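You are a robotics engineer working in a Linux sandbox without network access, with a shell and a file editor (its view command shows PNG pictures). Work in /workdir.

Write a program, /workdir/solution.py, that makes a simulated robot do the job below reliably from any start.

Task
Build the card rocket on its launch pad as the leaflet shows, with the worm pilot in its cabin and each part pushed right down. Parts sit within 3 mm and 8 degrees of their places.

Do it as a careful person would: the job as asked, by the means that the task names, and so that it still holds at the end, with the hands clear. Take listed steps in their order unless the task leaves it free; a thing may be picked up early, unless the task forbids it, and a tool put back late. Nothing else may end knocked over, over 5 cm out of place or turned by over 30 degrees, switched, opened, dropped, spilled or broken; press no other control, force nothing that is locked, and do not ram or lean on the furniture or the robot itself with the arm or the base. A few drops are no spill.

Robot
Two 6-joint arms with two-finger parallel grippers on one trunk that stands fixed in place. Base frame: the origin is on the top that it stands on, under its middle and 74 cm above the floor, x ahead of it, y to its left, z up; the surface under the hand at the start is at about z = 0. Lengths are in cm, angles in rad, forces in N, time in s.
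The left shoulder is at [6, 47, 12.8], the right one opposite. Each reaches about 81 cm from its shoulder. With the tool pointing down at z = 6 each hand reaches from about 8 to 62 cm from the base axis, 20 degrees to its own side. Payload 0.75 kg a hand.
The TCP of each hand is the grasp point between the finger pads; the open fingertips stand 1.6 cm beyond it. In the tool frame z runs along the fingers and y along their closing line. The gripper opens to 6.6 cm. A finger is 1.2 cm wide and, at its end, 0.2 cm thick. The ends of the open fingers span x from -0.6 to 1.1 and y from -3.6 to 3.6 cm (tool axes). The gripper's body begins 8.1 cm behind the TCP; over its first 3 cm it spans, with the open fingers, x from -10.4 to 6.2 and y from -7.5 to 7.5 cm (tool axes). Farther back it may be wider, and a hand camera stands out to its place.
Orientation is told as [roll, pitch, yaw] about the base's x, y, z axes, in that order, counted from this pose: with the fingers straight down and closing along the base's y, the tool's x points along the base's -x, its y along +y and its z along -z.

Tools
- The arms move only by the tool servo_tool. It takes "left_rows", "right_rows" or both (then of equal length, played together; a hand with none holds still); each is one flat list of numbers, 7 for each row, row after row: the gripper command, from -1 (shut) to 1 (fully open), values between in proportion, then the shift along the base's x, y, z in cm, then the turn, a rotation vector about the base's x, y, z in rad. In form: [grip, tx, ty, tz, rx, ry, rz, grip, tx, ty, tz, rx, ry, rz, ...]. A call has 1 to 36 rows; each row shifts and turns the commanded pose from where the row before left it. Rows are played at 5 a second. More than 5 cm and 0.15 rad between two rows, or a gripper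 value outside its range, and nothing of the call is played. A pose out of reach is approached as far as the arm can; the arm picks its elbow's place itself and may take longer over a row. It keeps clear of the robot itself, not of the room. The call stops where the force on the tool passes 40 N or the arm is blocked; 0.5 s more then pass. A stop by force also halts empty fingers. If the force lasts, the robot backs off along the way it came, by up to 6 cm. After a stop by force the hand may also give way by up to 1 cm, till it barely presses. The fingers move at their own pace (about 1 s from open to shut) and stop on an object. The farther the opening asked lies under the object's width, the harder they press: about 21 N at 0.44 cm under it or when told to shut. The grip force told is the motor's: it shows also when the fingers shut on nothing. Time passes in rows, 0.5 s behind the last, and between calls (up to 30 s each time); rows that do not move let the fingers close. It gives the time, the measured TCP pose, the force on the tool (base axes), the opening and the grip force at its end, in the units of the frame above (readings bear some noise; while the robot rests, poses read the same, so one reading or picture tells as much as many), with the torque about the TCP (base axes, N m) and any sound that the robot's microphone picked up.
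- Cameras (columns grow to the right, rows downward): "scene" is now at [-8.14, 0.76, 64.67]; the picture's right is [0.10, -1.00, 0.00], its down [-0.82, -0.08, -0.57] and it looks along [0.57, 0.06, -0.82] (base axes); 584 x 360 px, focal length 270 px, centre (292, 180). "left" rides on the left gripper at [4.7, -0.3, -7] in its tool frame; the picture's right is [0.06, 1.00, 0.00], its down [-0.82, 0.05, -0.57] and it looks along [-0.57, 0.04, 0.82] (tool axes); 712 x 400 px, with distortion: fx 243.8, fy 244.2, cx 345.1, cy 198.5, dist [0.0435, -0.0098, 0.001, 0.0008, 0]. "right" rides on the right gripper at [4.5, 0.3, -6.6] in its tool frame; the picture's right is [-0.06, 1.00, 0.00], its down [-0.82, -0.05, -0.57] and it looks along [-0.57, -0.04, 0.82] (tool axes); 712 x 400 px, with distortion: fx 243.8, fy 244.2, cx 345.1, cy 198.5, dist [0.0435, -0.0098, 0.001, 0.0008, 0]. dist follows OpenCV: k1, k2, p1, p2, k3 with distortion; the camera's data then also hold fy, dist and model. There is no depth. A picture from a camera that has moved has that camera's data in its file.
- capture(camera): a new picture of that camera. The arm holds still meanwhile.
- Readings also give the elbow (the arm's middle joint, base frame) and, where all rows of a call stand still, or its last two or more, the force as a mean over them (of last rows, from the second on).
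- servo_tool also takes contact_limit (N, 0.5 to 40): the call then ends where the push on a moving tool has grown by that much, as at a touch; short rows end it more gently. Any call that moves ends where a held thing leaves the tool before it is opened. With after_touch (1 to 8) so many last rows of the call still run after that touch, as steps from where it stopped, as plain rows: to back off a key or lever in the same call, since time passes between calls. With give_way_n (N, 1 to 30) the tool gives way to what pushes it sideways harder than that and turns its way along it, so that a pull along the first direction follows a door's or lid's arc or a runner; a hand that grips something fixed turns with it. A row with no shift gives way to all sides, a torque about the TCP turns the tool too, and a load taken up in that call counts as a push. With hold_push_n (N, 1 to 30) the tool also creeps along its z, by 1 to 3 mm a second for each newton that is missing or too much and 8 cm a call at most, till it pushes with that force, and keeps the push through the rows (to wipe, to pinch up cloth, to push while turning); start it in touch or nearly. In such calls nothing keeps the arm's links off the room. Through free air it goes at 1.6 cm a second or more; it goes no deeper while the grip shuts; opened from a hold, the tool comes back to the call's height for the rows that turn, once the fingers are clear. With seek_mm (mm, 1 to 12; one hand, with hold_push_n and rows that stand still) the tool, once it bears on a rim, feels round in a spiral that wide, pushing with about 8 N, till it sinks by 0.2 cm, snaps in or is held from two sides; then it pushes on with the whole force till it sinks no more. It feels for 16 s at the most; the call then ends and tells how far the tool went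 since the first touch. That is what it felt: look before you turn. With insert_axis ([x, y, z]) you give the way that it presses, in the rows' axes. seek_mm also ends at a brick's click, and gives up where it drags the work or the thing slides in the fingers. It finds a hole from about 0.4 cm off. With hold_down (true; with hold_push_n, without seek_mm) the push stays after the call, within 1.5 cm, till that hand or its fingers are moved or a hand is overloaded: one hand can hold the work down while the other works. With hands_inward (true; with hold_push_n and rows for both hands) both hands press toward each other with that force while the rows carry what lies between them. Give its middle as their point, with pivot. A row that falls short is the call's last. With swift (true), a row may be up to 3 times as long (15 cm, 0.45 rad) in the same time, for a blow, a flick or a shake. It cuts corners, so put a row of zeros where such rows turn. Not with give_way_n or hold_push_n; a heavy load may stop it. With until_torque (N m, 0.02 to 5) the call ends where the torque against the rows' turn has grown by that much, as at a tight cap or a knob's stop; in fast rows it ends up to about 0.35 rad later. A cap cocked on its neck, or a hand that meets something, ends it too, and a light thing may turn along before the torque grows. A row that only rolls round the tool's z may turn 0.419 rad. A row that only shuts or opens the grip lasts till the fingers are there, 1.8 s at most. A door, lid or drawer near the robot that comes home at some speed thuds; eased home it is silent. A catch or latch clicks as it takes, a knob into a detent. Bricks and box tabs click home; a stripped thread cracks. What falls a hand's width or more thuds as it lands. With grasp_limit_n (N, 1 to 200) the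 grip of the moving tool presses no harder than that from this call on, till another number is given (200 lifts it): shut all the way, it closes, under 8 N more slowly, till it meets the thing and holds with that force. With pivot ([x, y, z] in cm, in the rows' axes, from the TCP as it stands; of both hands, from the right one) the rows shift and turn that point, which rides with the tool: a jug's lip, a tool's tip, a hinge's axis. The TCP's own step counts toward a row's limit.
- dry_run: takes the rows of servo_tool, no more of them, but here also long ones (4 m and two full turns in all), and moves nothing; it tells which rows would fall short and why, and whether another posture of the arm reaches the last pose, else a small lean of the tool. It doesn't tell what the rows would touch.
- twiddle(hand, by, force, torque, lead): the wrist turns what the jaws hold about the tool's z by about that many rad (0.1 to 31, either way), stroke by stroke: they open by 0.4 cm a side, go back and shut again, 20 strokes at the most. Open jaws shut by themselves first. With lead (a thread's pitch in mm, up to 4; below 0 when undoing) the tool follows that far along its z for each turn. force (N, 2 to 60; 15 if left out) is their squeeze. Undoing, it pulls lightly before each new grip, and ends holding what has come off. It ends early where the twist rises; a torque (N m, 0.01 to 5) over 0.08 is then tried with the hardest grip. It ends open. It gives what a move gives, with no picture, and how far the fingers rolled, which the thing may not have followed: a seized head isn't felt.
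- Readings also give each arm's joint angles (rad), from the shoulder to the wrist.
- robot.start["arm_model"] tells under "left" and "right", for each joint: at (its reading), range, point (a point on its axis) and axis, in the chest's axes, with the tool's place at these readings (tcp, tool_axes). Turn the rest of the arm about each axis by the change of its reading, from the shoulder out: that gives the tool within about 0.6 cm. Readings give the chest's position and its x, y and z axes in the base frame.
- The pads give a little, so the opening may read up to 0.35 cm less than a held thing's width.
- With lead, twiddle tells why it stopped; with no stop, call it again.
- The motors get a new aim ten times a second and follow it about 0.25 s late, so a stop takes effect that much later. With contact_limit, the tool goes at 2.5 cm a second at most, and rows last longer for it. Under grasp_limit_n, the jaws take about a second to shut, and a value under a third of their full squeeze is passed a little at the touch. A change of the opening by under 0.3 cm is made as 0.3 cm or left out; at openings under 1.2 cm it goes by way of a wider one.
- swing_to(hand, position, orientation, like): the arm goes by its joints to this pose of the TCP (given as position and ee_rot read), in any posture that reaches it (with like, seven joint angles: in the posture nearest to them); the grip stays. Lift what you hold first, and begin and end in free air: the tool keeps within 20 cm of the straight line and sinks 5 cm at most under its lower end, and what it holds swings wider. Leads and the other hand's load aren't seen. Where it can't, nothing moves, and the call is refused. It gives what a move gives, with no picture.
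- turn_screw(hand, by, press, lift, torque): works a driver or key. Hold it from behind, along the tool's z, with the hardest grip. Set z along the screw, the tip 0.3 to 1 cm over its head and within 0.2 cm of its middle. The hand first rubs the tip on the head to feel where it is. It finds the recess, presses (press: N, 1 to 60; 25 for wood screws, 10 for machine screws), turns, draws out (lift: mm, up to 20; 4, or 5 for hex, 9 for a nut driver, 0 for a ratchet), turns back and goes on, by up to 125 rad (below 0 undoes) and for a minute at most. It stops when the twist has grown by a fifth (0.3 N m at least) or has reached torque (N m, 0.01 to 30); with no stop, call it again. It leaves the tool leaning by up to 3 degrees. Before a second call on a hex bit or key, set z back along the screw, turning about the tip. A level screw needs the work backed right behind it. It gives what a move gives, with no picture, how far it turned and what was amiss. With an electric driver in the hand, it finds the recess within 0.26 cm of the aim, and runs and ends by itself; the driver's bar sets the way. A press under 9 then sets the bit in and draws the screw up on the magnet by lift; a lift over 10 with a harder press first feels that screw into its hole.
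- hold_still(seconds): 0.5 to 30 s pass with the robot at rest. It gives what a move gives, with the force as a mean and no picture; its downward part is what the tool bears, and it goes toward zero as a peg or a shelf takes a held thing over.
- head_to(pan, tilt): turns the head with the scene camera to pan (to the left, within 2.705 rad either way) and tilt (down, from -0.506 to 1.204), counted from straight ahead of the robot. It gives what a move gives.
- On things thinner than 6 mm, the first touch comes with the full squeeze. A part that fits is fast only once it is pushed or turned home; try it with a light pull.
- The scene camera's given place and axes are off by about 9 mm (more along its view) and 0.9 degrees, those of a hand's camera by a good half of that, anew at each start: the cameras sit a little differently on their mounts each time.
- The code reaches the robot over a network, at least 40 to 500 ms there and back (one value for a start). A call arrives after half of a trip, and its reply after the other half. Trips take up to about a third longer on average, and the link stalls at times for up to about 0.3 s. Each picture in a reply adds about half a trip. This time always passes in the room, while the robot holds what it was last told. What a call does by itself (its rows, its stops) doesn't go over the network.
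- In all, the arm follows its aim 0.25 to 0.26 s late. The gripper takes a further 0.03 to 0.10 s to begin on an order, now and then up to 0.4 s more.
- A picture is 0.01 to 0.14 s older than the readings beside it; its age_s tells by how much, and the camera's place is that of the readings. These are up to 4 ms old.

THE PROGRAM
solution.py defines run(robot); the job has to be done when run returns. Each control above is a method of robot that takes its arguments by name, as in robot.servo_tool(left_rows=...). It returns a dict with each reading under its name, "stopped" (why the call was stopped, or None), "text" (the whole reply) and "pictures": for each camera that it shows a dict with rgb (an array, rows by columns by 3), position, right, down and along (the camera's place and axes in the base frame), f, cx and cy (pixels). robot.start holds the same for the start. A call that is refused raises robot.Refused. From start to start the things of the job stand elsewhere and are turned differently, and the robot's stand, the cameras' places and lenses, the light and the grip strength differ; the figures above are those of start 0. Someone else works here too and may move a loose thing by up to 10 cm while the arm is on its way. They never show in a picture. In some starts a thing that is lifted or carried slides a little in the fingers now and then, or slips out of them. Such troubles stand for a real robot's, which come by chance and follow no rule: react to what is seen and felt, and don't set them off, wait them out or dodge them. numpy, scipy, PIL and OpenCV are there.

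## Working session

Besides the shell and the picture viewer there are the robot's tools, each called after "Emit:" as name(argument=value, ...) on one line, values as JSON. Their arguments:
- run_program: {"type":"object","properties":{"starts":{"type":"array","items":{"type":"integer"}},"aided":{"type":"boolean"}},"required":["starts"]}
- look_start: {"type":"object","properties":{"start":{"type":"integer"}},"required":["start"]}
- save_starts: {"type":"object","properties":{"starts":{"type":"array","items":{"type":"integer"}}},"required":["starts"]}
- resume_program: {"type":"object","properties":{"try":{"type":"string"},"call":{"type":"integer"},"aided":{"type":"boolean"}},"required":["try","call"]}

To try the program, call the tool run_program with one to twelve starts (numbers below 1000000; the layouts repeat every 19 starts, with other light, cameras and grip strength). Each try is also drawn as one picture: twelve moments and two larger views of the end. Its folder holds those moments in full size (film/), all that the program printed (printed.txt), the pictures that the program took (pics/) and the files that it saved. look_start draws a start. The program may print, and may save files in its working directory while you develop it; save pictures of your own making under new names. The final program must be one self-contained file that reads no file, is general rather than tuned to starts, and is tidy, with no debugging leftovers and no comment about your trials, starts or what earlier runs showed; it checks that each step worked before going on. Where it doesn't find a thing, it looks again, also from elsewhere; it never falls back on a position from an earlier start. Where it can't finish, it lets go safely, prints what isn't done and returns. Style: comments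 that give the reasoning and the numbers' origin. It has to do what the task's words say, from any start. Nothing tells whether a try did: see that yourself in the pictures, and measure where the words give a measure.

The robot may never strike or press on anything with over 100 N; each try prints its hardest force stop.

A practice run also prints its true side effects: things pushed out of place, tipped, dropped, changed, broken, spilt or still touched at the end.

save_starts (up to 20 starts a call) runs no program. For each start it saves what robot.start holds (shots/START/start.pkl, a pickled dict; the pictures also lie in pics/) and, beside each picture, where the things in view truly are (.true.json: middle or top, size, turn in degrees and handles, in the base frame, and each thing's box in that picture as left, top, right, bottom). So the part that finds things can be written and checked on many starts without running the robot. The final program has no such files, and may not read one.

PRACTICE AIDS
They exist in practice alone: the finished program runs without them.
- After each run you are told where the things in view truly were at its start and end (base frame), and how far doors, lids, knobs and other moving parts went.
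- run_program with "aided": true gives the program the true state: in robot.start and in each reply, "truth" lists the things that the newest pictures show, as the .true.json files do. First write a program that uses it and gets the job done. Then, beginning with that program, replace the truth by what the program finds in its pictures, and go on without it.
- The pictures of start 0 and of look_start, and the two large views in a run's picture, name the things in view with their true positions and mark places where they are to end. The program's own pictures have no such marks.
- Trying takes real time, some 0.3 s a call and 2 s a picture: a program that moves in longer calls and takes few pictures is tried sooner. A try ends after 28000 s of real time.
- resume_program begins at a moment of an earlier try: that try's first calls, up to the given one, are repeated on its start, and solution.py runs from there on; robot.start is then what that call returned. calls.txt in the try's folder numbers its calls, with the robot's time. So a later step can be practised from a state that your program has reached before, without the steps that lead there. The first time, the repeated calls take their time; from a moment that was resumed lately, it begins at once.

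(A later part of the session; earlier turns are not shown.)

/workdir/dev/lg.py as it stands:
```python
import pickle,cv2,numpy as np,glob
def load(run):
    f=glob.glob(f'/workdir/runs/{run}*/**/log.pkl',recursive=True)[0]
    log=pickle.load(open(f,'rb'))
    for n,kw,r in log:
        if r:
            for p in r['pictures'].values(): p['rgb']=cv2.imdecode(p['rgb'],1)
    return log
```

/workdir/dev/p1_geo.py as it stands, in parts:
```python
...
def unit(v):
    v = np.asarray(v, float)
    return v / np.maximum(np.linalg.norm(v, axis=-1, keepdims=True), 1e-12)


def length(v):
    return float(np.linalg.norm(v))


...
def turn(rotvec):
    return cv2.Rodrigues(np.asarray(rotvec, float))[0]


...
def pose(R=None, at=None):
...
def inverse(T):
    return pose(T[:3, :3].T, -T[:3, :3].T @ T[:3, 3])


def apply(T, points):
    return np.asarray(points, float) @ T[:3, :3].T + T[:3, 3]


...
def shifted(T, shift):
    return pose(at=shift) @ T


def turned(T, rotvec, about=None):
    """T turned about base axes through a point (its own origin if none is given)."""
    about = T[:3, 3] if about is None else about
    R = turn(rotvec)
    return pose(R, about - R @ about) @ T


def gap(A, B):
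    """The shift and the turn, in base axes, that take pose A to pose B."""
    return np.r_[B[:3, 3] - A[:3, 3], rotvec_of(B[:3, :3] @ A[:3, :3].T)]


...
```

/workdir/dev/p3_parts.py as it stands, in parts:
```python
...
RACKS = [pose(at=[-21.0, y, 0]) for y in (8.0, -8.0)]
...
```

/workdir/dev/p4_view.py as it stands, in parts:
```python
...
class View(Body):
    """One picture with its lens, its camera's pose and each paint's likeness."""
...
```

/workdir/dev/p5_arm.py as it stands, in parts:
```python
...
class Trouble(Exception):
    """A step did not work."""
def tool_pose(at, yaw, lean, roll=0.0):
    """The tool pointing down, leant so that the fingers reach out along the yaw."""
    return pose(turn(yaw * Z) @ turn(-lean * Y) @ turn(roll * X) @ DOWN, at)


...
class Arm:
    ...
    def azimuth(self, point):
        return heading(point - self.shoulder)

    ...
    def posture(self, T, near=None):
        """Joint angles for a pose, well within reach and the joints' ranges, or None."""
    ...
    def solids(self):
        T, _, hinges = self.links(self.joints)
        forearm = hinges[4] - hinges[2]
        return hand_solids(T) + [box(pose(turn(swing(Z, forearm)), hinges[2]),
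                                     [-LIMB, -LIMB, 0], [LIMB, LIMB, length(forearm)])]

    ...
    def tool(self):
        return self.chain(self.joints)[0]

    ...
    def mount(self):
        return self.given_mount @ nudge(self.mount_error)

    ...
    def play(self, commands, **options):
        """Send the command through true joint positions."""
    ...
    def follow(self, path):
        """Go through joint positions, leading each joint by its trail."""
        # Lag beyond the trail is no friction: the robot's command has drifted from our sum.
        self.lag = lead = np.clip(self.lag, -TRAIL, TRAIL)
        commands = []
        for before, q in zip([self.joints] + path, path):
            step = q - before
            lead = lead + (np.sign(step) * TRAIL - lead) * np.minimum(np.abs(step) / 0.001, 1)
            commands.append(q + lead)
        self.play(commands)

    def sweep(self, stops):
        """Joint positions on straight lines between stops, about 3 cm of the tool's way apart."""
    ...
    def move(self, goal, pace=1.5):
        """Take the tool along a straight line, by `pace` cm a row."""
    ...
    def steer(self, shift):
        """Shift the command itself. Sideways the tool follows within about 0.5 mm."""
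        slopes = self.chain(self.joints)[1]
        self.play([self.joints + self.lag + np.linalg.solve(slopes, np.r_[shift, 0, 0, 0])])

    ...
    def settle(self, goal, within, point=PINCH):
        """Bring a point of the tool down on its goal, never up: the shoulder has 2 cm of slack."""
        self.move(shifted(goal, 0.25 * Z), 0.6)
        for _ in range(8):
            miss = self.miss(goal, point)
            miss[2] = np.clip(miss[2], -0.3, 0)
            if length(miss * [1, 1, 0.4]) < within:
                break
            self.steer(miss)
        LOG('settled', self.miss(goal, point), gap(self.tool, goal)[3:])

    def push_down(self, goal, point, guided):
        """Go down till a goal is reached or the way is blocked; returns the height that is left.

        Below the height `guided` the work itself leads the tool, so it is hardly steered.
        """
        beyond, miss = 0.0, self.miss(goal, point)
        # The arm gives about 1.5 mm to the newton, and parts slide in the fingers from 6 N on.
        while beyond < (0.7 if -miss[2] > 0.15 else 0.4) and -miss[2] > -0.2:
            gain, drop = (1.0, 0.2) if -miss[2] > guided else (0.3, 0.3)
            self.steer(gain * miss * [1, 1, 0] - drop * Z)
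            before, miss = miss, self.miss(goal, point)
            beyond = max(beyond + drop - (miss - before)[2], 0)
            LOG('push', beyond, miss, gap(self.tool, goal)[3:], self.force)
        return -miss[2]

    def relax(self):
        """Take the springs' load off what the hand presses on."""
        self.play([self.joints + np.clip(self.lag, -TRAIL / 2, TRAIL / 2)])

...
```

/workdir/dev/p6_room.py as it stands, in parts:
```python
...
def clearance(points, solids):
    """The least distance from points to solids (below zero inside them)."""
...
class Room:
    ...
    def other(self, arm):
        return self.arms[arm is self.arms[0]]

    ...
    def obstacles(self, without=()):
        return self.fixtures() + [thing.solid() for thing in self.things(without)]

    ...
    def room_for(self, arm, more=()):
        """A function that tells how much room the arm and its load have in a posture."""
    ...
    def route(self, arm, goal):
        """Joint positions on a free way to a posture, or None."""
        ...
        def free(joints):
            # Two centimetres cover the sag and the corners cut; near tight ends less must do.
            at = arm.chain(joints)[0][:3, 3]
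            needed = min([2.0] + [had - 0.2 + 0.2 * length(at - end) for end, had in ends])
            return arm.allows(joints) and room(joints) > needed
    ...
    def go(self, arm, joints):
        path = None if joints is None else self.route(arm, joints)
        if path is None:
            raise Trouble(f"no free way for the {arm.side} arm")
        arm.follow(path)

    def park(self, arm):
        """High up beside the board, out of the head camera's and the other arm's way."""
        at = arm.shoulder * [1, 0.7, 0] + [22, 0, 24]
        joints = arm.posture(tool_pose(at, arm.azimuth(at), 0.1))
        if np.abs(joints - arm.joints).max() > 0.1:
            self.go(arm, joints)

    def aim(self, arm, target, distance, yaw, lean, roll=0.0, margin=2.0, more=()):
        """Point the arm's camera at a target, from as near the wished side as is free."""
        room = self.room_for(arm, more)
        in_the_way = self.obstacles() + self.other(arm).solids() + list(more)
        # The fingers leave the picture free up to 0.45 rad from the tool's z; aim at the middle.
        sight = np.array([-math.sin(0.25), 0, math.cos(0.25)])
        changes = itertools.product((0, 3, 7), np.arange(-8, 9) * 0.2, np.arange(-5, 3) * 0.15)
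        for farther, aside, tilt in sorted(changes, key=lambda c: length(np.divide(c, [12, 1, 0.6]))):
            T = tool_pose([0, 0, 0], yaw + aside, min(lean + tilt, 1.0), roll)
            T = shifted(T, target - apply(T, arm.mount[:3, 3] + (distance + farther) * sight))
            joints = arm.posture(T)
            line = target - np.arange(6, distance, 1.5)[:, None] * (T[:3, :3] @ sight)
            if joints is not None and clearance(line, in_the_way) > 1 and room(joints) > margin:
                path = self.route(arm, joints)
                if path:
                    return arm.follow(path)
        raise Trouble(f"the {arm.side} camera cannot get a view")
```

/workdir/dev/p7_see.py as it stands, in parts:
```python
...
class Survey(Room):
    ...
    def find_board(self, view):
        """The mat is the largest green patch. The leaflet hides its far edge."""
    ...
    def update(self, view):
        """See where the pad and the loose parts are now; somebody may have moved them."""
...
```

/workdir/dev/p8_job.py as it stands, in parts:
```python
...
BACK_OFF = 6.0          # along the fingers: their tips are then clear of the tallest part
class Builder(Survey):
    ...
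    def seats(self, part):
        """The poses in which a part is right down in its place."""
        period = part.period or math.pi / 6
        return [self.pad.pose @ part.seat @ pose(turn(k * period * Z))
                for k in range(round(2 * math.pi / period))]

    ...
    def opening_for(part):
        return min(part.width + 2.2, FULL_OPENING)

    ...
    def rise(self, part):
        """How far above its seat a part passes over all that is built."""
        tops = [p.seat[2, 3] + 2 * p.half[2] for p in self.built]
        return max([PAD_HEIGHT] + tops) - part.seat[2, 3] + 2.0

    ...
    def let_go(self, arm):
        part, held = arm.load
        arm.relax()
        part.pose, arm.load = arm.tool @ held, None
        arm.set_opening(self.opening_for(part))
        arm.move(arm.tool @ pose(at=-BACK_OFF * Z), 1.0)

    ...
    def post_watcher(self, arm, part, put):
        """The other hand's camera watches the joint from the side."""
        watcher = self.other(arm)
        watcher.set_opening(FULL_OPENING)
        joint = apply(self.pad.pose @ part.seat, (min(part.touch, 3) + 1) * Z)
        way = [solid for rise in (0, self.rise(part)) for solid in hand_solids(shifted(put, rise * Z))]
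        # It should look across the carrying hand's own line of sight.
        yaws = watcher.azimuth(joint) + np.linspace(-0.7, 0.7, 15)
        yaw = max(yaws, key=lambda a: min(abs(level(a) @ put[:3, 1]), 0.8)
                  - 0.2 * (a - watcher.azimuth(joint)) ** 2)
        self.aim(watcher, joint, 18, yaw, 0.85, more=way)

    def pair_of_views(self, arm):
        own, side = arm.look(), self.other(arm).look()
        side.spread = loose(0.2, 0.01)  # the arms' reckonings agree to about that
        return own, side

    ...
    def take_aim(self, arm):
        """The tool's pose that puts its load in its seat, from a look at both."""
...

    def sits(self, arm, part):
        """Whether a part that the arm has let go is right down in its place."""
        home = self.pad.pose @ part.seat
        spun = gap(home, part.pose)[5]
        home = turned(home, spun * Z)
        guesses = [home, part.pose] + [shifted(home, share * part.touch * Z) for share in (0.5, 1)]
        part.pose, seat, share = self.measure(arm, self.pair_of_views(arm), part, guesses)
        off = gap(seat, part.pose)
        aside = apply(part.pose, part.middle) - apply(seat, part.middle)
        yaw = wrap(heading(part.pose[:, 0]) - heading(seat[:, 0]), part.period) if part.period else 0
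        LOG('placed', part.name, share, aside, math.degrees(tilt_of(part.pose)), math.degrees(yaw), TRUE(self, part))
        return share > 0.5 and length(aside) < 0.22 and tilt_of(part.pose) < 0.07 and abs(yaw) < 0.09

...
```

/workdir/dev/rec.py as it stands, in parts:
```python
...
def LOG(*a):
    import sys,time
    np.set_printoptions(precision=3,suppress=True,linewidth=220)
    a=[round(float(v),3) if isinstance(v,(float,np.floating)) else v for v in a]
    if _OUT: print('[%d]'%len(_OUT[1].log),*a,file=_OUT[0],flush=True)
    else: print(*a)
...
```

```bash
cd /workdir/dev; python3 - <<'EOF'
s=open('p5_arm.py').read()
s=s.replace('''        # Lag beyond the trail is no friction: the robot's command has drifted from our sum.
        self.lag = lead''','''        self.lag = lead''')
s=s.replace('''            commands.append(q + lead)
        self.play(commands)
''','''            commands.append(q + lead)
        self.play(commands)
        self.lag = lead                 # what it misses by beyond that is sag, and stays
''')
a=s.index("        beyond, miss = 0.0"); b=s.index("    def relax(")
s=s[:a]+'''        stalled, miss = 0, self.miss(goal, point)
        while miss[2] < 0.2:
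            gain, drop = (1.0, 0.25) if -miss[2] > guided else (0.3, 0.3)
            self.steer(gain * miss * [1, 1, 0] - drop * Z)
            before, miss = miss, self.miss(goal, point)
            stalled = stalled + 1 if miss[2] - before[2] < 0.08 else 0
            LOG('push', stalled, miss, gap(self.tool, goal)[3:], self.force)
            # A stalled step adds about 3 N, and parts slide in the fingers from 10 N on. But the
            # arm also sticks for a few steps in free air, where the force reads under 5 N.
            if stalled >= (1 if -miss[2] < 0.15 else 3 if self.force[2] > 5 else 6):
                break

'''+s[b:]
s=s.replace('''"""Go down till a goal is reached or the way is blocked; returns the height that is left.''','''"""Go down till a goal is reached or the way is blocked.''')
open('p5_arm.py','w').write(s)

s=open('p6_room.py').read()
a=s.index("    def aim(")
s=s[:a]+'''    def aim(self, arm, target, distance, yaw, lean, roll=0.0, margin=2.0, more=(), facing=None):
        """Point the arm's camera at a target, from as near the wished side as is free.

        With `facing`, it should look along that line, one way or the other.
        """
        room = self.room_for(arm, more)
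        in_the_way = self.obstacles() + self.other(arm).solids() + list(more)
        # The fingers leave the picture free up to 0.45 rad from the tool's z; aim at the middle.
        sight, options = np.array([-math.sin(0.25), 0, math.cos(0.25)]), []
        for farther, aside, tilt in itertools.product(
                (0, 3, 7, 11), np.arange(-10, 11) * 0.2, np.arange(-5, 3) * 0.15):
            T = tool_pose([0, 0, 0], yaw + aside, min(lean + tilt, 1.0), roll)
            T = shifted(T, target - apply(T, arm.mount[:3, 3] + (distance + farther) * sight))
            cost = length([farther / 12, aside, tilt / 0.6])
            if facing is not None:
                cost += 5 * max(0.65 - abs(facing @ T[:3, :3] @ sight), 0)
            options.append((cost, T))
        for _, T in sorted(options, key=first):
            joints = arm.posture(T)
            line = target - np.arange(6, distance, 1.5)[:, None] * (T[:3, :3] @ sight)
            if joints is not None and clearance(line, in_the_way) > 1 and room(joints) > margin:
                path = self.route(arm, joints)
                if path:
                    return arm.follow(path)
        raise Trouble(f"the {arm.side} camera cannot get a view")


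'''
open('p6_room.py','w').write(s)

s=open('p8_job.py').read()
a=s.index("        # It should look across"); b=s.index("    def pair_of_views(")
s=s[:a]+'''        # It looks along the closing line, which is across the carrying hand's own line of sight.
        self.aim(watcher, joint, 18, watcher.azimuth(joint), 0.85, more=way, facing=put[:3, 1])

'''+s[b:]
a=s.index("        for _ in range(8):\n            goal = self.take_aim"); b=s.index("    def sits(")
s=s[:a]+'''        pushed = False
        for _ in range(14):
            goal = self.take_aim(arm)
            foot = arm.load[1][:3, 3]
            miss, askew = arm.miss(goal, foot), length(gap(arm.tool, goal)[3:])
            LOG('off', miss, gap(arm.tool, goal)[3:])
            height = -miss[2]
            if pushed and height < 0.2 and askew < 0.08:
                return self.let_go(arm)
            if pushed:
                arm.move(shifted(arm.tool, (part.touch + 1.2 - height) * Z), 0.6)
                pushed = False
            # The lead-ins are 2 mm wide; steering takes out what is left of that.
            elif height > part.touch + 0.9 or length(miss[:2]) > 0.15 or askew > 0.03:
                above = part.touch + (1.2 if height > part.touch + 1.6 else 0.45)
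                arm.settle(shifted(goal, above * Z), 0.06, foot)
            else:
                arm.push_down(goal, foot, part.touch - 0.3)
                arm.relax()
                pushed = True
        raise Trouble(f"the {part.name} does not go in")

'''+s[b:]
open('p8_job.py','w').write(s)
EOF
cat > sim.py <<'EOF'
"offline: a perfect arm and the poses found in the start pictures"
from kit import *
import kit,os
class Kin:
    class Refused(Exception): pass
    def __init__(s,st): s.start=st; s.n=0
def world(n,cls=None):
    st=pickle.load(open(f'/workdir/shots/{n}/start.pkl','rb')); S=(cls or Builder)(Kin(st))
    f=f'/tmp/world{n}.pkl'
    if not os.path.exists(f):
        T=json.load(open(glob.glob(f'/workdir/shots/{n}/pics/*scene*.true.json')[0])); T=T if isinstance(T,list) else T.get('things',T)
        v=View(st['pictures']['scene']); L=kit.LOG; kit.LOG=lambda *a:None; S.find_board(v); S.update(v); kit.LOG=L
        b=[t for t in T if 'board' in t['name']][0]; board=pose(turn(math.radians(b['yaw']+90)*Z),np.r_[b['centre'][:2],0])
        t=[t for t in T if t['name']=='launch pad'][0]; pad=pose(turn(math.radians(t['yaw'])*Z),np.r_[t['centre'][:2],.9]); pad=turned(pad,math.pi*(pad[0,1]>0)*Z)
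        P=[]
        for k,p in enumerate(S.parts):
            if k<2: P.append(board@RACKS[k]@pose(turn(math.pi/2*Z),[0,0,1.2])); continue
            ts=[t for t in T if t['name'] in p.name]
            if not ts: P.append(p.pose); continue
            R=np.eye(3) if p.pose is None or ts[0]['tilt']<3 else p.pose[:3,:3]
            P.append(pose(R,ts[0]['centre']-R@p.middle))
        pickle.dump((board,pad,P),open(f,'wb'))
    S.board,S.pad.pose,P=pickle.load(open(f,'rb'))
    for p,T in zip(S.parts,P): p.pose=T
    for a in S.arms:
        def follow(path,a=a): a.read=path[-1].copy(); S.robot.n+=len(path)
        def opening(w,a=a,**k): a.opening=w
        a.follow=follow; a.set_opening=opening
    for a in S.arms: S.park(a)
    return S
EOF
cat > t51.py <<'EOF'
from sim import *
kit.LOG=lambda *a:None
for n in map(int,sys.argv[1:]):
    S=world(n); row=[]; t0=time.time()
    for p in S.parts:
        if p.pose is None: row.append('hid'); p.pose=S.pad.pose@p.seat; S.built.append(p); continue
        plan=S.plan(p,S.seats(p))
        if not plan: row.append('NOPLAN'); p.pose=S.pad.pose@p.seat; S.built.append(p); continue
        arm,grasp,place=plan; w=S.other(arm)
        try:
            S.park(w); arm.opening=S.opening_for(p); S.go(arm,arm.posture(p.pose@grasp@pose(at=-BACK_OFF*Z))); arm.move(p.pose@grasp); arm.load=p,inverse(grasp); arm.opening=p.width
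            arm.move(shifted(arm.tool,3*Z)); S.post_watcher(arm,p,place@grasp); S.go(arm,arm.posture(shifted(place@grasp,S.rise(p)*Z)))
            d=apply(place,2*Z)-(w.tool@w.mount)[:3,3]
            row.append('%s f%.2f d%.0f e%.0f L%.0f'%(arm.side[0],abs(unit(d)@(place@grasp)[:3,1]),length(d),-math.degrees(math.asin(unit(d)[2])),math.degrees(math.acos(-(place@grasp)[2,2]))))
            arm.move(place@grasp); arm.load=None; arm.opening=S.opening_for(p); arm.move(arm.tool@pose(at=-BACK_OFF*Z))
        except Trouble as t: row.append(str(t).upper()); arm.load=None
        p.pose=place; S.built.append(p)
        for a in S.arms:
            try: S.park(a)
            except Trouble as t: row.append('PARK'); a.read=a.posture(tool_pose(a.shoulder*[1,.7,0]+[22,0,24],0,.1))
    print(n,'%.0fs'%(time.time()-t0),' | '.join(row),flush=True)
EOF
(python3 t51.py 0 1 2 3 4 5 6 7 8 9 > /tmp/a.txt 2>&1 &  python3 t51.py 10 11 12 13 14 15 16 17 18 > /tmp/b.txt 2>&1; wait); cat /tmp/a.txt /tmp/b.txt
```

```text
0 7s l f0.65 d21 e18 L11 | r f0.82 d22 e32 L6 | l f0.72 d22 e32 L11 | r f0.66 d21 e28 L11 | r f0.62 d18 e19 L11 | l f0.86 d18 e19 L23 | r f0.76 d21 e27 L17
1 9s l f0.79 d21 e27 L17 | r f0.60 d22 e23 L11 | l f0.66 d22 e32 L17 | r f0.74 d21 e19 L6 | r f0.67 d21 e19 L6 | l f0.72 d21 e27 L29 | r f0.70 d21 e27 L6
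2 7s r f0.52 d21 e27 L11 | r f0.92 d22 e23 L11 | l f0.70 d22 e32 L17 | r f0.72 d21 e28 L11 | r f0.63 d18 e19 L17 | l f0.83 d21 e27 L34 | r f0.70 d21 e27 L17
3 9s r f0.49 d21 e18 L11 | r f0.77 d22 e32 L6 | l f0.72 d19 e24 L46 | r f0.66 d21 e19 L6 | r f0.67 d21 e19 L0 | r f0.93 d25 e19 L17 | r f0.78 d21 e19 L6
4 12s r f0.46 d21 e18 L11 | r f0.75 d22 e32 L6 | NOPLAN | r f0.69 d21 e19 L6 | r f0.69 d21 e27 L0 | NO FREE WAY FOR THE RIGHT ARM | r f0.65 d21 e27 L6
5 7s l f0.85 d21 e18 L17 | r f0.77 d22 e32 L11 | l f0.67 d22 e32 L17 | r f0.73 d21 e28 L11 | r f0.66 d21 e19 L17 | l f0.77 d21 e27 L29 | r f0.74 d21 e27 L17
6 11s l f0.68 d21 e27 L11 | r f0.69 d22 e32 L6 | l f0.74 d22 e32 L11 | r f0.65 d21 e19 L6 | r f0.77 d21 e19 L0 | l f0.82 d18 e19 L23 | r f0.72 d21 e27 L11
7 10s r f0.51 d21 e27 L11 | r f0.71 d22 e32 L6 | l f0.64 d22 e32 L17 | r f0.66 d21 e19 L6 | r f0.67 d21 e27 L0 | NO FREE WAY FOR THE RIGHT ARM | r f0.71 d21 e27 L6
8 9s l f0.67 d21 e18 L11 | r f0.69 d22 e32 L6 | l f0.67 d22 e32 L11 | r f0.69 d21 e28 L6 | NOPLAN | l f0.75 d21 e27 L17 | r f0.69 d21 e27 L11
Traceback (most recent call last):
  File "/workdir/dev/t51.py", line 4, in <module>
    S=world(n); row=[]; t0=time.time()
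  File "/workdir/dev/sim.py", line 29, in world
    for a in S.arms: S.park(a)
                     ~~~~~~^^^
  File "/workdir/dev/p6_room.py", line 117, in park
    self.go(arm, joints)
    ~~~~~~~^^^^^^^^^^^^^
  File "/workdir/dev/p6_room.py", line 109, in go
    raise Trouble(f"no free way for the {arm.side} arm")
kit.Trouble: no free way for the left arm
10 10s l f0.68 d21 e27 L11 | r f0.69 d22 e32 L6 | l f0.74 d22 e32 L11 | r f0.65 d21 e19 L6 | r f0.65 d21 e27 L0 | l f0.75 d21 e27 L23 | r f0.65 d18 e28 L52
11 6s l f0.71 d21 e27 L11 | r f0.83 d22 e32 L11 | l f0.67 d22 e32 L11 | r f0.74 d21 e28 L11 | r f0.77 d21 e27 L11 | l f0.82 d18 e19 L23 | r f0.74 d21 e27 L17
12 5s l f0.70 d21 e27 L11 | r f0.72 d22 e32 L11 | l f0.73 d22 e32 L11 | r f0.68 d18 e28 L46 | r f0.61 d21 e19 L11 | l f0.81 d18 e19 L23 | r f0.72 d21 e27 L17
13 9s r f0.59 d21 e27 L11 | r f0.88 d22 e23 L6 | l f0.73 d22 e32 L23 | r f0.68 d21 e19 L6 | NOPLAN | l f0.68 d21 e36 L34 | r f0.80 d21 e19 L6
14 10s l f0.70 d21 e27 L11 | r f0.71 d22 e32 L6 | l f0.73 d22 e32 L11 | r f0.62 d21 e19 L6 | r f0.79 d21 e27 L6 | l f0.76 d21 e27 L17 | r f0.65 d18 e28 L52
15 11s r f0.45 d21 e18 L11 | r f0.75 d22 e32 L6 | l f0.75 d22 e32 L23 | r f0.65 d21 e28 L6 | r f0.64 d21 e19 L0 | l f0.73 d18 e19 L34 | r f0.65 d21 e27 L6
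16 10s l f0.71 d21 e27 L17 | r f0.46 d22 e23 L11 | l f0.52 d19 e24 L17 | r f0.75 d21 e19 L6 | r f0.82 d21 e19 L6 | l f0.83 d21 e27 L29 | r f0.67 d21 e27 L6
17 7s l f0.68 d21 e35 L11 | r f0.91 d22 e23 L11 | l f0.65 d22 e32 L6 | r f0.72 d21 e28 L17 | r f0.89 d21 e19 L17 | l f0.92 d18 e19 L17 | r f0.78 d21 e27 L23
18 4s r f0.57 d21 e27 L11 | r f0.70 d22 e23 L11 | l f0.69 d22 e32 L17 | r f0.86 d18 e20 L52 | r f0.76 d21 e19 L6 | l f0.78 d21 e27 L23 | NOPLAN
```

```bash
cd /workdir; ls; ls dev; wc -l dev/p[0-9]_*.py
```

```text
dev
pics
runs
shots
solution.py
start0
v
e6.py
e7.py
e8.py
kit.py
lg.py
mk.sh
old
p1_geo.py
p2_shape.py
p3_parts.py
p4_view.py
p5_arm.py
p6_room.py
p7_see.py
p8_job.py
rec.py
rp.py
shapes_dev.py
sim.py
t10.py
t20.py
t30.py
t31.py
t32.py
t33.py
t34.py
t35.py
t36.py
t37.py
t38.py
t39.py
t40.py
t41.py
t42.py
t43.py
t44.py
t45.py
t46.py
t47.py
t48.py
t49.py
t50.py
t51.py
   94 dev/p1_geo.py
  106 dev/p2_shape.py
  166 dev/p3_parts.py
  253 dev/p4_view.py
  272 dev/p5_arm.py
  145 dev/p6_room.py
  301 dev/p7_see.py
  307 dev/p8_job.py
 1644 total
```

```bash
cd /workdir/dev; cat p1_geo.py p2_shape.py p3_parts.py
```

```text
import itertools
import math

import cv2
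import numpy as np
from scipy.optimize import least_squares
from scipy.spatial.transform import Rotation

# ---------------------------------------------------------------- geometry

X, Y, Z = np.eye(3)


def first(entry):
    return entry[0]


def unit(v):
    v = np.asarray(v, float)
    return v / np.maximum(np.linalg.norm(v, axis=-1, keepdims=True), 1e-12)


def length(v):
    return float(np.linalg.norm(v))


def wrap(angle, period=2 * math.pi):
    return (angle + period / 2) % period - period / 2


def turn(rotvec):
    return cv2.Rodrigues(np.asarray(rotvec, float))[0]


def rotvec_of(R):
    return Rotation.from_matrix(R).as_rotvec()


def pose(R=None, at=None):
    T = np.eye(4)
    if R is not None:
        T[:3, :3] = R
    if at is not None:
        T[:3, 3] = at
    return T


def inverse(T):
    return pose(T[:3, :3].T, -T[:3, :3].T @ T[:3, 3])


def apply(T, points):
    return np.asarray(points, float) @ T[:3, :3].T + T[:3, 3]


def nudge(x):
    """The pose of a shift x[:3] and a turn x[3:]."""
    return pose(turn(x[3:6]), x[:3])


def shifted(T, shift):
    return pose(at=shift) @ T


def turned(T, rotvec, about=None):
    """T turned about base axes through a point (its own origin if none is given)."""
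    about = T[:3, 3] if about is None else about
    R = turn(rotvec)
    return pose(R, about - R @ about) @ T


def gap(A, B):
    """The shift and the turn, in base axes, that take pose A to pose B."""
    return np.r_[B[:3, 3] - A[:3, 3], rotvec_of(B[:3, :3] @ A[:3, :3].T)]


def swing(a, b):
    """The shortest turn that takes direction a to direction b."""
    axis = np.cross(a, b)
    return unit(axis) * math.atan2(length(axis), a @ b)


def heading(v):
    return math.atan2(v[1], v[0])


def level(angle):
    return np.array([math.cos(angle), math.sin(angle), 0.0])


def tilt_of(T):
    return math.acos(np.clip(T[2, 2], -1, 1))


# ---------------------------------------------------------------- shapes

# Paints. NONE is whatever lies behind a body, ANY what shows through an opening in it.
NONE, ANY, WOOD, SLOT, MAT, RED, ORANGE, BLUE, WHITE, GREY, GREEN, FINGER = PAINTS = range(12)


class Shape:
    """A painted mesh of convex faces (corners anticlockwise from outside).

    Marks are lines on its surface that the mesh does not hold (slits, windows, eyes):
    (points, paint on the left, paint on the right), as seen from outside.
    """

    def __init__(self, faces, marks=()):
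        triangles, owner, normals, shared = [], [], [], {}
        for i, (corners, _) in enumerate(faces):
            c = np.array(corners, float)
            c = c[np.linalg.norm(c - np.roll(c, 1, 0), axis=1) > 1e-6]
            normals.append(unit(np.cross(c, np.roll(c, -1, 0)).sum(0)))
            triangles += [c[[0, k, k + 1]] for k in range(1, len(c) - 1)]
            owner += [i] * (len(c) - 2)
            for a, b in zip(c.round(4), np.roll(c, -1, 0).round(4)):
                shared.setdefault(tuple(sorted([tuple(a), tuple(b)])), []).append(i)
        self.triangles = np.array(triangles)
        self.normals = np.array(normals)
        paints = np.array([paint for _, paint in faces])
        self.triangle_paints = paints[owner]
        pairs = {ends: f for ends, f in shared.items() if len(f) == 2}
        self.edges = np.array(list(pairs))
        self.sides = a, b = np.array(list(pairs.values())).T
        # Faces that meet at over 60 degrees show a clear line; a chamfer's two are too faint.
        bent = (self.normals[a] * self.normals[b]).sum(1) < math.cos(math.radians(60))
        self.sharp = bent | (paints[a] != paints[b])
        self.marks = np.array([line[k:k + 2] for line, *_ in marks
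                               for k in range(len(line) - 1)]).reshape(-1, 2, 3)
        self.mark_paints = np.array([paints for line, *paints in marks
                                     for _ in line[1:]], int).reshape(-1, 2)
        self.points = np.unique(self.triangles.reshape(-1, 3).round(4), axis=0)

    def lines(self, eye):
        """The edges that can show from a point, and the paints beside them (-1: not known)."""
        to_eye = eye - self.edges[:, 0]
        a, b = ((self.normals[side] * to_eye).sum(1) > 0 for side in self.sides)
        edges = self.edges[(a != b) | (self.sharp & a)]
        return (np.concatenate([edges, self.marks]),
                np.concatenate([np.full((len(edges), 2), -1), self.mark_paints]))


def lathe(profile, paint, count=40):
    """Faces of a body turned about z. The profile runs anticlockwise in (radius, height)."""
    ring = [level(a) for a in np.linspace(0, 2 * math.pi, count + 1)]
    paints = paint if isinstance(paint, list) else [paint] * len(profile)
    return [([r0 * p + z0 * Z, r0 * q + z0 * Z, r1 * q + z1 * Z, r1 * p + z1 * Z], colour)
            for (r0, z0), (r1, z1), colour in zip(profile, profile[1:], paints)
            for p, q in zip(ring, ring[1:])]


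def plate(pieces, thickness, paint):
    """Faces of a plate in the x-z plane, made of convex pieces that run anticlockwise."""
    sides = [(a, b) for piece in pieces for a, b in zip(piece, piece[1:] + piece[:1])]
    h = thickness / 2
    faces = [[(x, -h, z) for x, z in piece] for piece in pieces]
    faces += [[(x, h, z) for x, z in piece[::-1]] for piece in pieces]
    faces += [[(a[0], -h, a[1]), (a[0], h, a[1]), (b[0], h, b[1]), (b[0], -h, b[1])]
              for a, b in sides if (b, a) not in sides]
    return [(face, paint) for face in faces]


def block(low, high, paint):
    (x0, y0, z0), (x1, y1, z1) = low, high
    faces = plate([[(x0, z0), (x1, z0), (x1, z1), (x0, z1)]], y1 - y0, paint)
    return carried(faces, pose(at=[0, (y0 + y1) / 2, 0]))


def carried(faces, T):
    return [(apply(T, corners), paint) for corners, paint in faces]


def arc(radius, height, first, last, count):
    """Part of a ball's profile between two latitudes."""
    return [(radius * math.cos(a), height + radius * math.sin(a))
            for a in np.linspace(first, last, count)]


def quartered(line, left, right):
    """A mark and its three copies at right angles round z."""
    return [(np.array(line, float) @ turn(k * math.pi / 2 * Z).T, left, right) for k in range(4)]


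def on_tube(outline, radius):
    """Points (across, height) carried along x onto a tube's wall."""
    return [(math.sqrt(radius ** 2 - y ** 2), y, z) for y, z in outline]


def loft(sections, paint):
    """Faces round a row of rectangles (z, x0, x1, y0, y1) with rising z, shut at the top."""
    rings = [[(x0, y0, z), (x1, y0, z), (x1, y1, z), (x0, y1, z)]
             for z, x0, x1, y0, y1 in sections]
    return [(rings[-1], paint)] + [([low[k - 1], low[k], high[k], high[k - 1]], paint)
                                   for low, high in zip(rings, rings[1:]) for k in range(4)]


def mirrored(faces):
    return [([(x, -y, z) for x, y, z in corners[::-1]], paint) for corners, paint in faces]


# ---------------------------------------------------------------- the kit
# All sizes were measured on close pictures of the parts. Each thing's origin is the middle of
# its underside, with z up as it stands in the rocket.

MAT_TOP, PAD_HEIGHT = 0.9, 3.0
MAT_HALF = np.array([26.5, 23.0])       # the board's x points from the card racks to the leaflet
RACKS = [pose(at=[-21.0, y, 0]) for y in (8.0, -8.0)]
LEAFLET = pose(turn(math.radians(27) * Y), [6.3, 0, MAT_TOP])   # an A3 sheet, leaning back


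class Thing:
    """The pad or a part, with its pose as last seen (None while that is not known)."""

    def __init__(self, name, paint, faces, period, marks=(), features=()):
        self.name, self.paint = name, paint
        self.period = period            # it looks the same after this turn (0: after any)
        self.plain, self.shape = Shape(faces), Shape(faces + list(features), marks)
        self.marked = bool(marks or features)
        low, high = self.plain.points.min(0), self.plain.points.max(0)
        self.middle, self.half = (low + high) / 2, (high - low) / 2
        self.round = paint != WOOD and abs(self.half[0] - self.half[1]) < 0.1
        self.pose = None

    def solid(self, T=None):
        return (self.pose if T is None else T) @ pose(at=self.middle), self.half, self.round

    @property
    def centre(self):
        return apply(self.pose, self.middle)

    def attitudes(self, base_yaw):
        """The ways in which it can rest."""
        def round_z(tilt, count, span=2 * math.pi):
            return [turn((base_yaw + span * k / count) * Z) @ turn(tilt * X) for k in range(count)]
        if self.paint == WOOD:
            return round_z(0, 9, self.period)
        if not self.round:
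            return round_z(0, 12, math.pi) + round_z(math.pi / 2, 24)
        # Upright, leaning over the mat's edge, lying (the cone with its tip down), upside down.
        lying = math.radians(108 if self.paint == RED else 90)
        return (round_z(0, 1) + round_z(0.3, 6) + round_z(lying, 18)
                + round_z(math.pi, int(self.paint in (BLUE, GREY))))


class Part(Thing):
    """A part of the rocket. Heights are above its underside unless they say otherwise.

    seat: its underside above the pad's top when it is right down
    yaw: its turn on the pad
    touch: how far above its seat it first meets the rocket
    pinch, width: where the fingertips take it, and how thick it is there
    """

    def __init__(self, *args, seat, yaw, touch, pinch, width, **details):
        super().__init__(*args, **details)
        self.seat = pose(turn(yaw * Z), [0, 0, PAD_HEIGHT + seat])
        self.touch, self.pinch, self.width = touch, pinch, width
        self.views = []                 # the close pictures that its pose came from


def make_pad():
    h, s, w, c = 7.5, 5.87, 0.175, 0.335        # half its side; slot: end, wall, chamfer
    top, low = PAD_HEIGHT, PAD_HEIGHT - 0.16
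    quarter = [([(c, c, top), (s, c, top), (h, h, top), (c, s, top)], WOOD),
               ([(s, c, top), (s, -c, top), (h, -h, top), (h, h, top)], WOOD),
               ([(h, -h, 0), (h, h, 0), (h, h, top), (h, -h, top)], WOOD),
               ([(0, 0, 0), (h, h, 0), (h, -h, 0)], WOOD),
               ([(w, w, low), (s, w, low), (s, c, top), (c, c, top)], WOOD),
               ([(c, -c, top), (s, -c, top), (s, -w, low), (w, -w, low)], WOOD),
               ([(s, -c, top), (s, c, top), (s, w, low), (s, -w, low)], SLOT),
               ([(0, 0, low), (w, -w, low), (s, -w, low), (s, w, low), (w, w, low)], SLOT)]
    faces = [face for k in range(4) for face in carried(quarter, pose(turn(k * math.pi / 2 * Z)))]
    return Thing("launch pad", WOOD, faces, math.pi / 2)


def card_faces(paint, notch_up):
    rim = [(5.6, 0), (5.8, 0.2), (5.8, 1.8), (4.4, 3.5), (2.8, 4.8)]
    n = 0.17                                    # half the notch's width
    if notch_up:
        half, low, high = [(n, 0)] + rim + [(0.37, 4.8), (n, 4.5), (n, 2.4)], 0, 2.4
    else:
        half, low, high = [(0.37, 0)] + rim + [(n, 4.8), (n, 2.4), (n, 0.3)], 2.4, 4.8
    web = [(-n, low), (n, low), (n, high), (-n, high)]
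    return plate([half, [(-x, z) for x, z in half[::-1]], web], 0.3, paint)


def make_parts():
    """The parts in the leaflet's order."""
    R, r, plug = 2.4, 2.09, 2.06                # the tubes outside and inside; the spigots
    tube = lathe([(R, 0), (R, 4.6), (R, 5.4), (R, 7.2), (r, 7.2), (r, 0), (R, 0)],
                 [BLUE, WHITE, BLUE, BLUE, BLUE, BLUE])
    slit = on_tube([(-0.37, 0), (-0.17, 0.3), (-0.17, 3), (0.17, 3), (0.17, 0.3), (0.37, 0)], R)
    deck = lathe([(0, 0), (plug - 0.2, 0), (plug, 0.3), (plug, 1.4), (2.6, 1.4), (2.6, 2.4),
                  (plug, 2.4), (plug, 3.2), (plug - 0.2, 3.5), (1.15, 3.5), (1.08, 2.4), (0, 2.4)],
                 [GREY] * 9 + [SLOT] * 2)
    worm = lathe([(0, 0), (0.87, 0), (1.03, 0.17), (1.03, 1.3), (0.84, 1.5), (0.98, 2.0),
                  (1.01, 2.25), (0.96, 2.55), (0.7, 2.95)] + arc(1.1, 3.9, -0.7, math.pi / 2, 9),
                 GREEN, 24)
    eye = lathe(arc(0.38, 0, -math.pi / 2, math.pi / 2, 7), WHITE, 12)
    eyes = [face for y in (-0.42, 0.42) for face in carried(eye, pose(at=[0.85, y, 4.2]))]
    cabin = lathe([(R, 0), (R, 6.4), (r, 6.4), (r, 0), (R, 0)], WHITE)
    side = [(0, 4.7), (0.55, 4.7), (0.85, 4.4), (0.85, 2.0), (0.55, 1.7), (0, 1.7)]
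    window = on_tube(side + [(-y, z) for y, z in side[-2::-1]], R)
    cone = lathe([(0, 0), (plug - 0.2, 0), (plug, 0.3), (plug, 1.2), (R, 1.2), (R, 2.4),
                  (2.08, 3.4), (1.62, 4.5), (0.92, 5.5), (0.33, 6.35), (0, 6.6)], RED)
    quarter = math.pi / 2
    return [
        Part("red fin card", RED, card_faces(RED, True), math.pi,
             seat=-0.9, yaw=0, touch=0.9, pinch=3.5, width=0.3),
        Part("orange fin card", ORANGE, card_faces(ORANGE, False), math.pi,
             seat=-0.9, yaw=quarter, touch=4.8, pinch=3.5, width=0.3),
        Part("slit tube", BLUE, tube, quarter, marks=quartered(slit, BLUE, ANY),
             seat=0.9, yaw=0, touch=3.0, pinch=5.2, width=4.8),
        Part("cabin deck", GREY, deck, 0,
             seat=6.7, yaw=0, touch=1.4, pinch=2.0, width=5.2),
        Part("worm pilot", GREEN, worm, 2 * math.pi, features=eyes,
             seat=9.1, yaw=quarter, touch=1.1, pinch=2.5, width=2.0),
        Part("cabin tube", WHITE, cabin, quarter, marks=quartered(window, WHITE, ANY),
             seat=9.1, yaw=0, touch=1.1, pinch=5.4, width=4.8),
        Part("nose cone", RED, cone, 0,
             seat=14.3, yaw=0, touch=1.2, pinch=2.1, width=4.8)]


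MAT_SHAPE = Shape(block(np.r_[-MAT_HALF, 0], np.r_[MAT_HALF, MAT_TOP], MAT))
FITTINGS = Shape(
    [face for T in RACKS
     for face in carried(block([-0.85, -5.5, MAT_TOP], [0.85, 5.5, 2.3], WOOD), T)]
    + carried(block([1, -21, 0], [1.3, 21, 29.7], WHITE), LEAFLET))

# One finger in tool axes, as it stands when shut: its tapering end, and all of it with its root.
FINGER_END = [(-3.0, -1.88, 1.63, 0.45, 2.25), (1.58, -0.24, 0.75, 0.0, 0.14)]
WHOLE_FINGER = [(-8.0, -2.8, 2.6, 0.2, 3.6), (-4.5, -2.4, 2.4, 0.2, 3.2)] + FINGER_END
FINGER_ENDS, FINGERS = ([Shape(faces), Shape(mirrored(faces))]
                        for faces in (loft(FINGER_END, FINGER), loft(WHOLE_FINGER, FINGER)))
# The rest of the hand as boxes: the rail, the housing beside it, the camera and the wrist.
HAND_BOXES = [([-3, -7.5, -12], [3, 7.5, -8.1]), ([-10.4, -2.4, -14], [-3, 2.4, -8.1]),
              ([3, -1.6, -10], [6.2, 1.6, -6.2]), ([-3.2, -3.2, -23], [3.2, 3.2, -12])]
HAND = Shape([face for box in HAND_BOXES for face in block(*box, FINGER)])

# How much it tells against an outline if a body's own colour goes on outside it.
OWN_COLOUR = np.zeros(len(PAINTS))
OWN_COLOUR[[WOOD, SLOT, MAT, RED, ORANGE, BLUE, GREEN]] = 0.85
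OWN_COLOUR[[WHITE, GREY, FINGER]] = 0.3


def paint_likeness(rgb):
    """How well each pixel suits each paint (0 to 1), by colour ratios, which shade leaves alone."""
    def over(value, none, full):
        return np.clip((value - none) / (full - none), 0, 1)
    r, g, b = np.log(np.moveaxis(rgb, -1, 0) + 6)
    warm, yellow = r - g, g - b
    tint = np.hypot(warm, yellow)
    like = np.ones((len(PAINTS),) + r.shape, np.float32)
    like[WOOD] = over(warm, 0.02, 0.1) * over(warm, 0.5, 0.4) * over(yellow, 0.08, 0.18)
    like[SLOT] = over(g, 4.9, 4.3)
    like[MAT] = over(-warm, 0.1, 0.25) * over(yellow, 0.55, 0.4) * over(yellow, -0.1, 0.0)
    like[RED] = over(warm, 0.4, 0.65) * over(yellow, 0.45, 0.25)
    like[ORANGE] = over(warm, 0.25, 0.42) * over(yellow, 0.35, 0.6)
    like[BLUE] = over(b - r, 0.25, 0.55) * over(yellow, 0.05, -0.1)
    like[WHITE] = over(tint, 0.3, 0.18) * over(g, 3.9, 4.3)
    like[GREY] = over(tint, 0.35, 0.2) * over(warm - yellow, -0.25, 0.1)    # a purplish grey
    like[GREEN] = over(-warm, 0.25, 0.45) * over(yellow, 0.3, 0.5)
    like[FINGER] = over(g, 4.7, 4.3) * over(tint, 0.35, 0.2)
    return like
```

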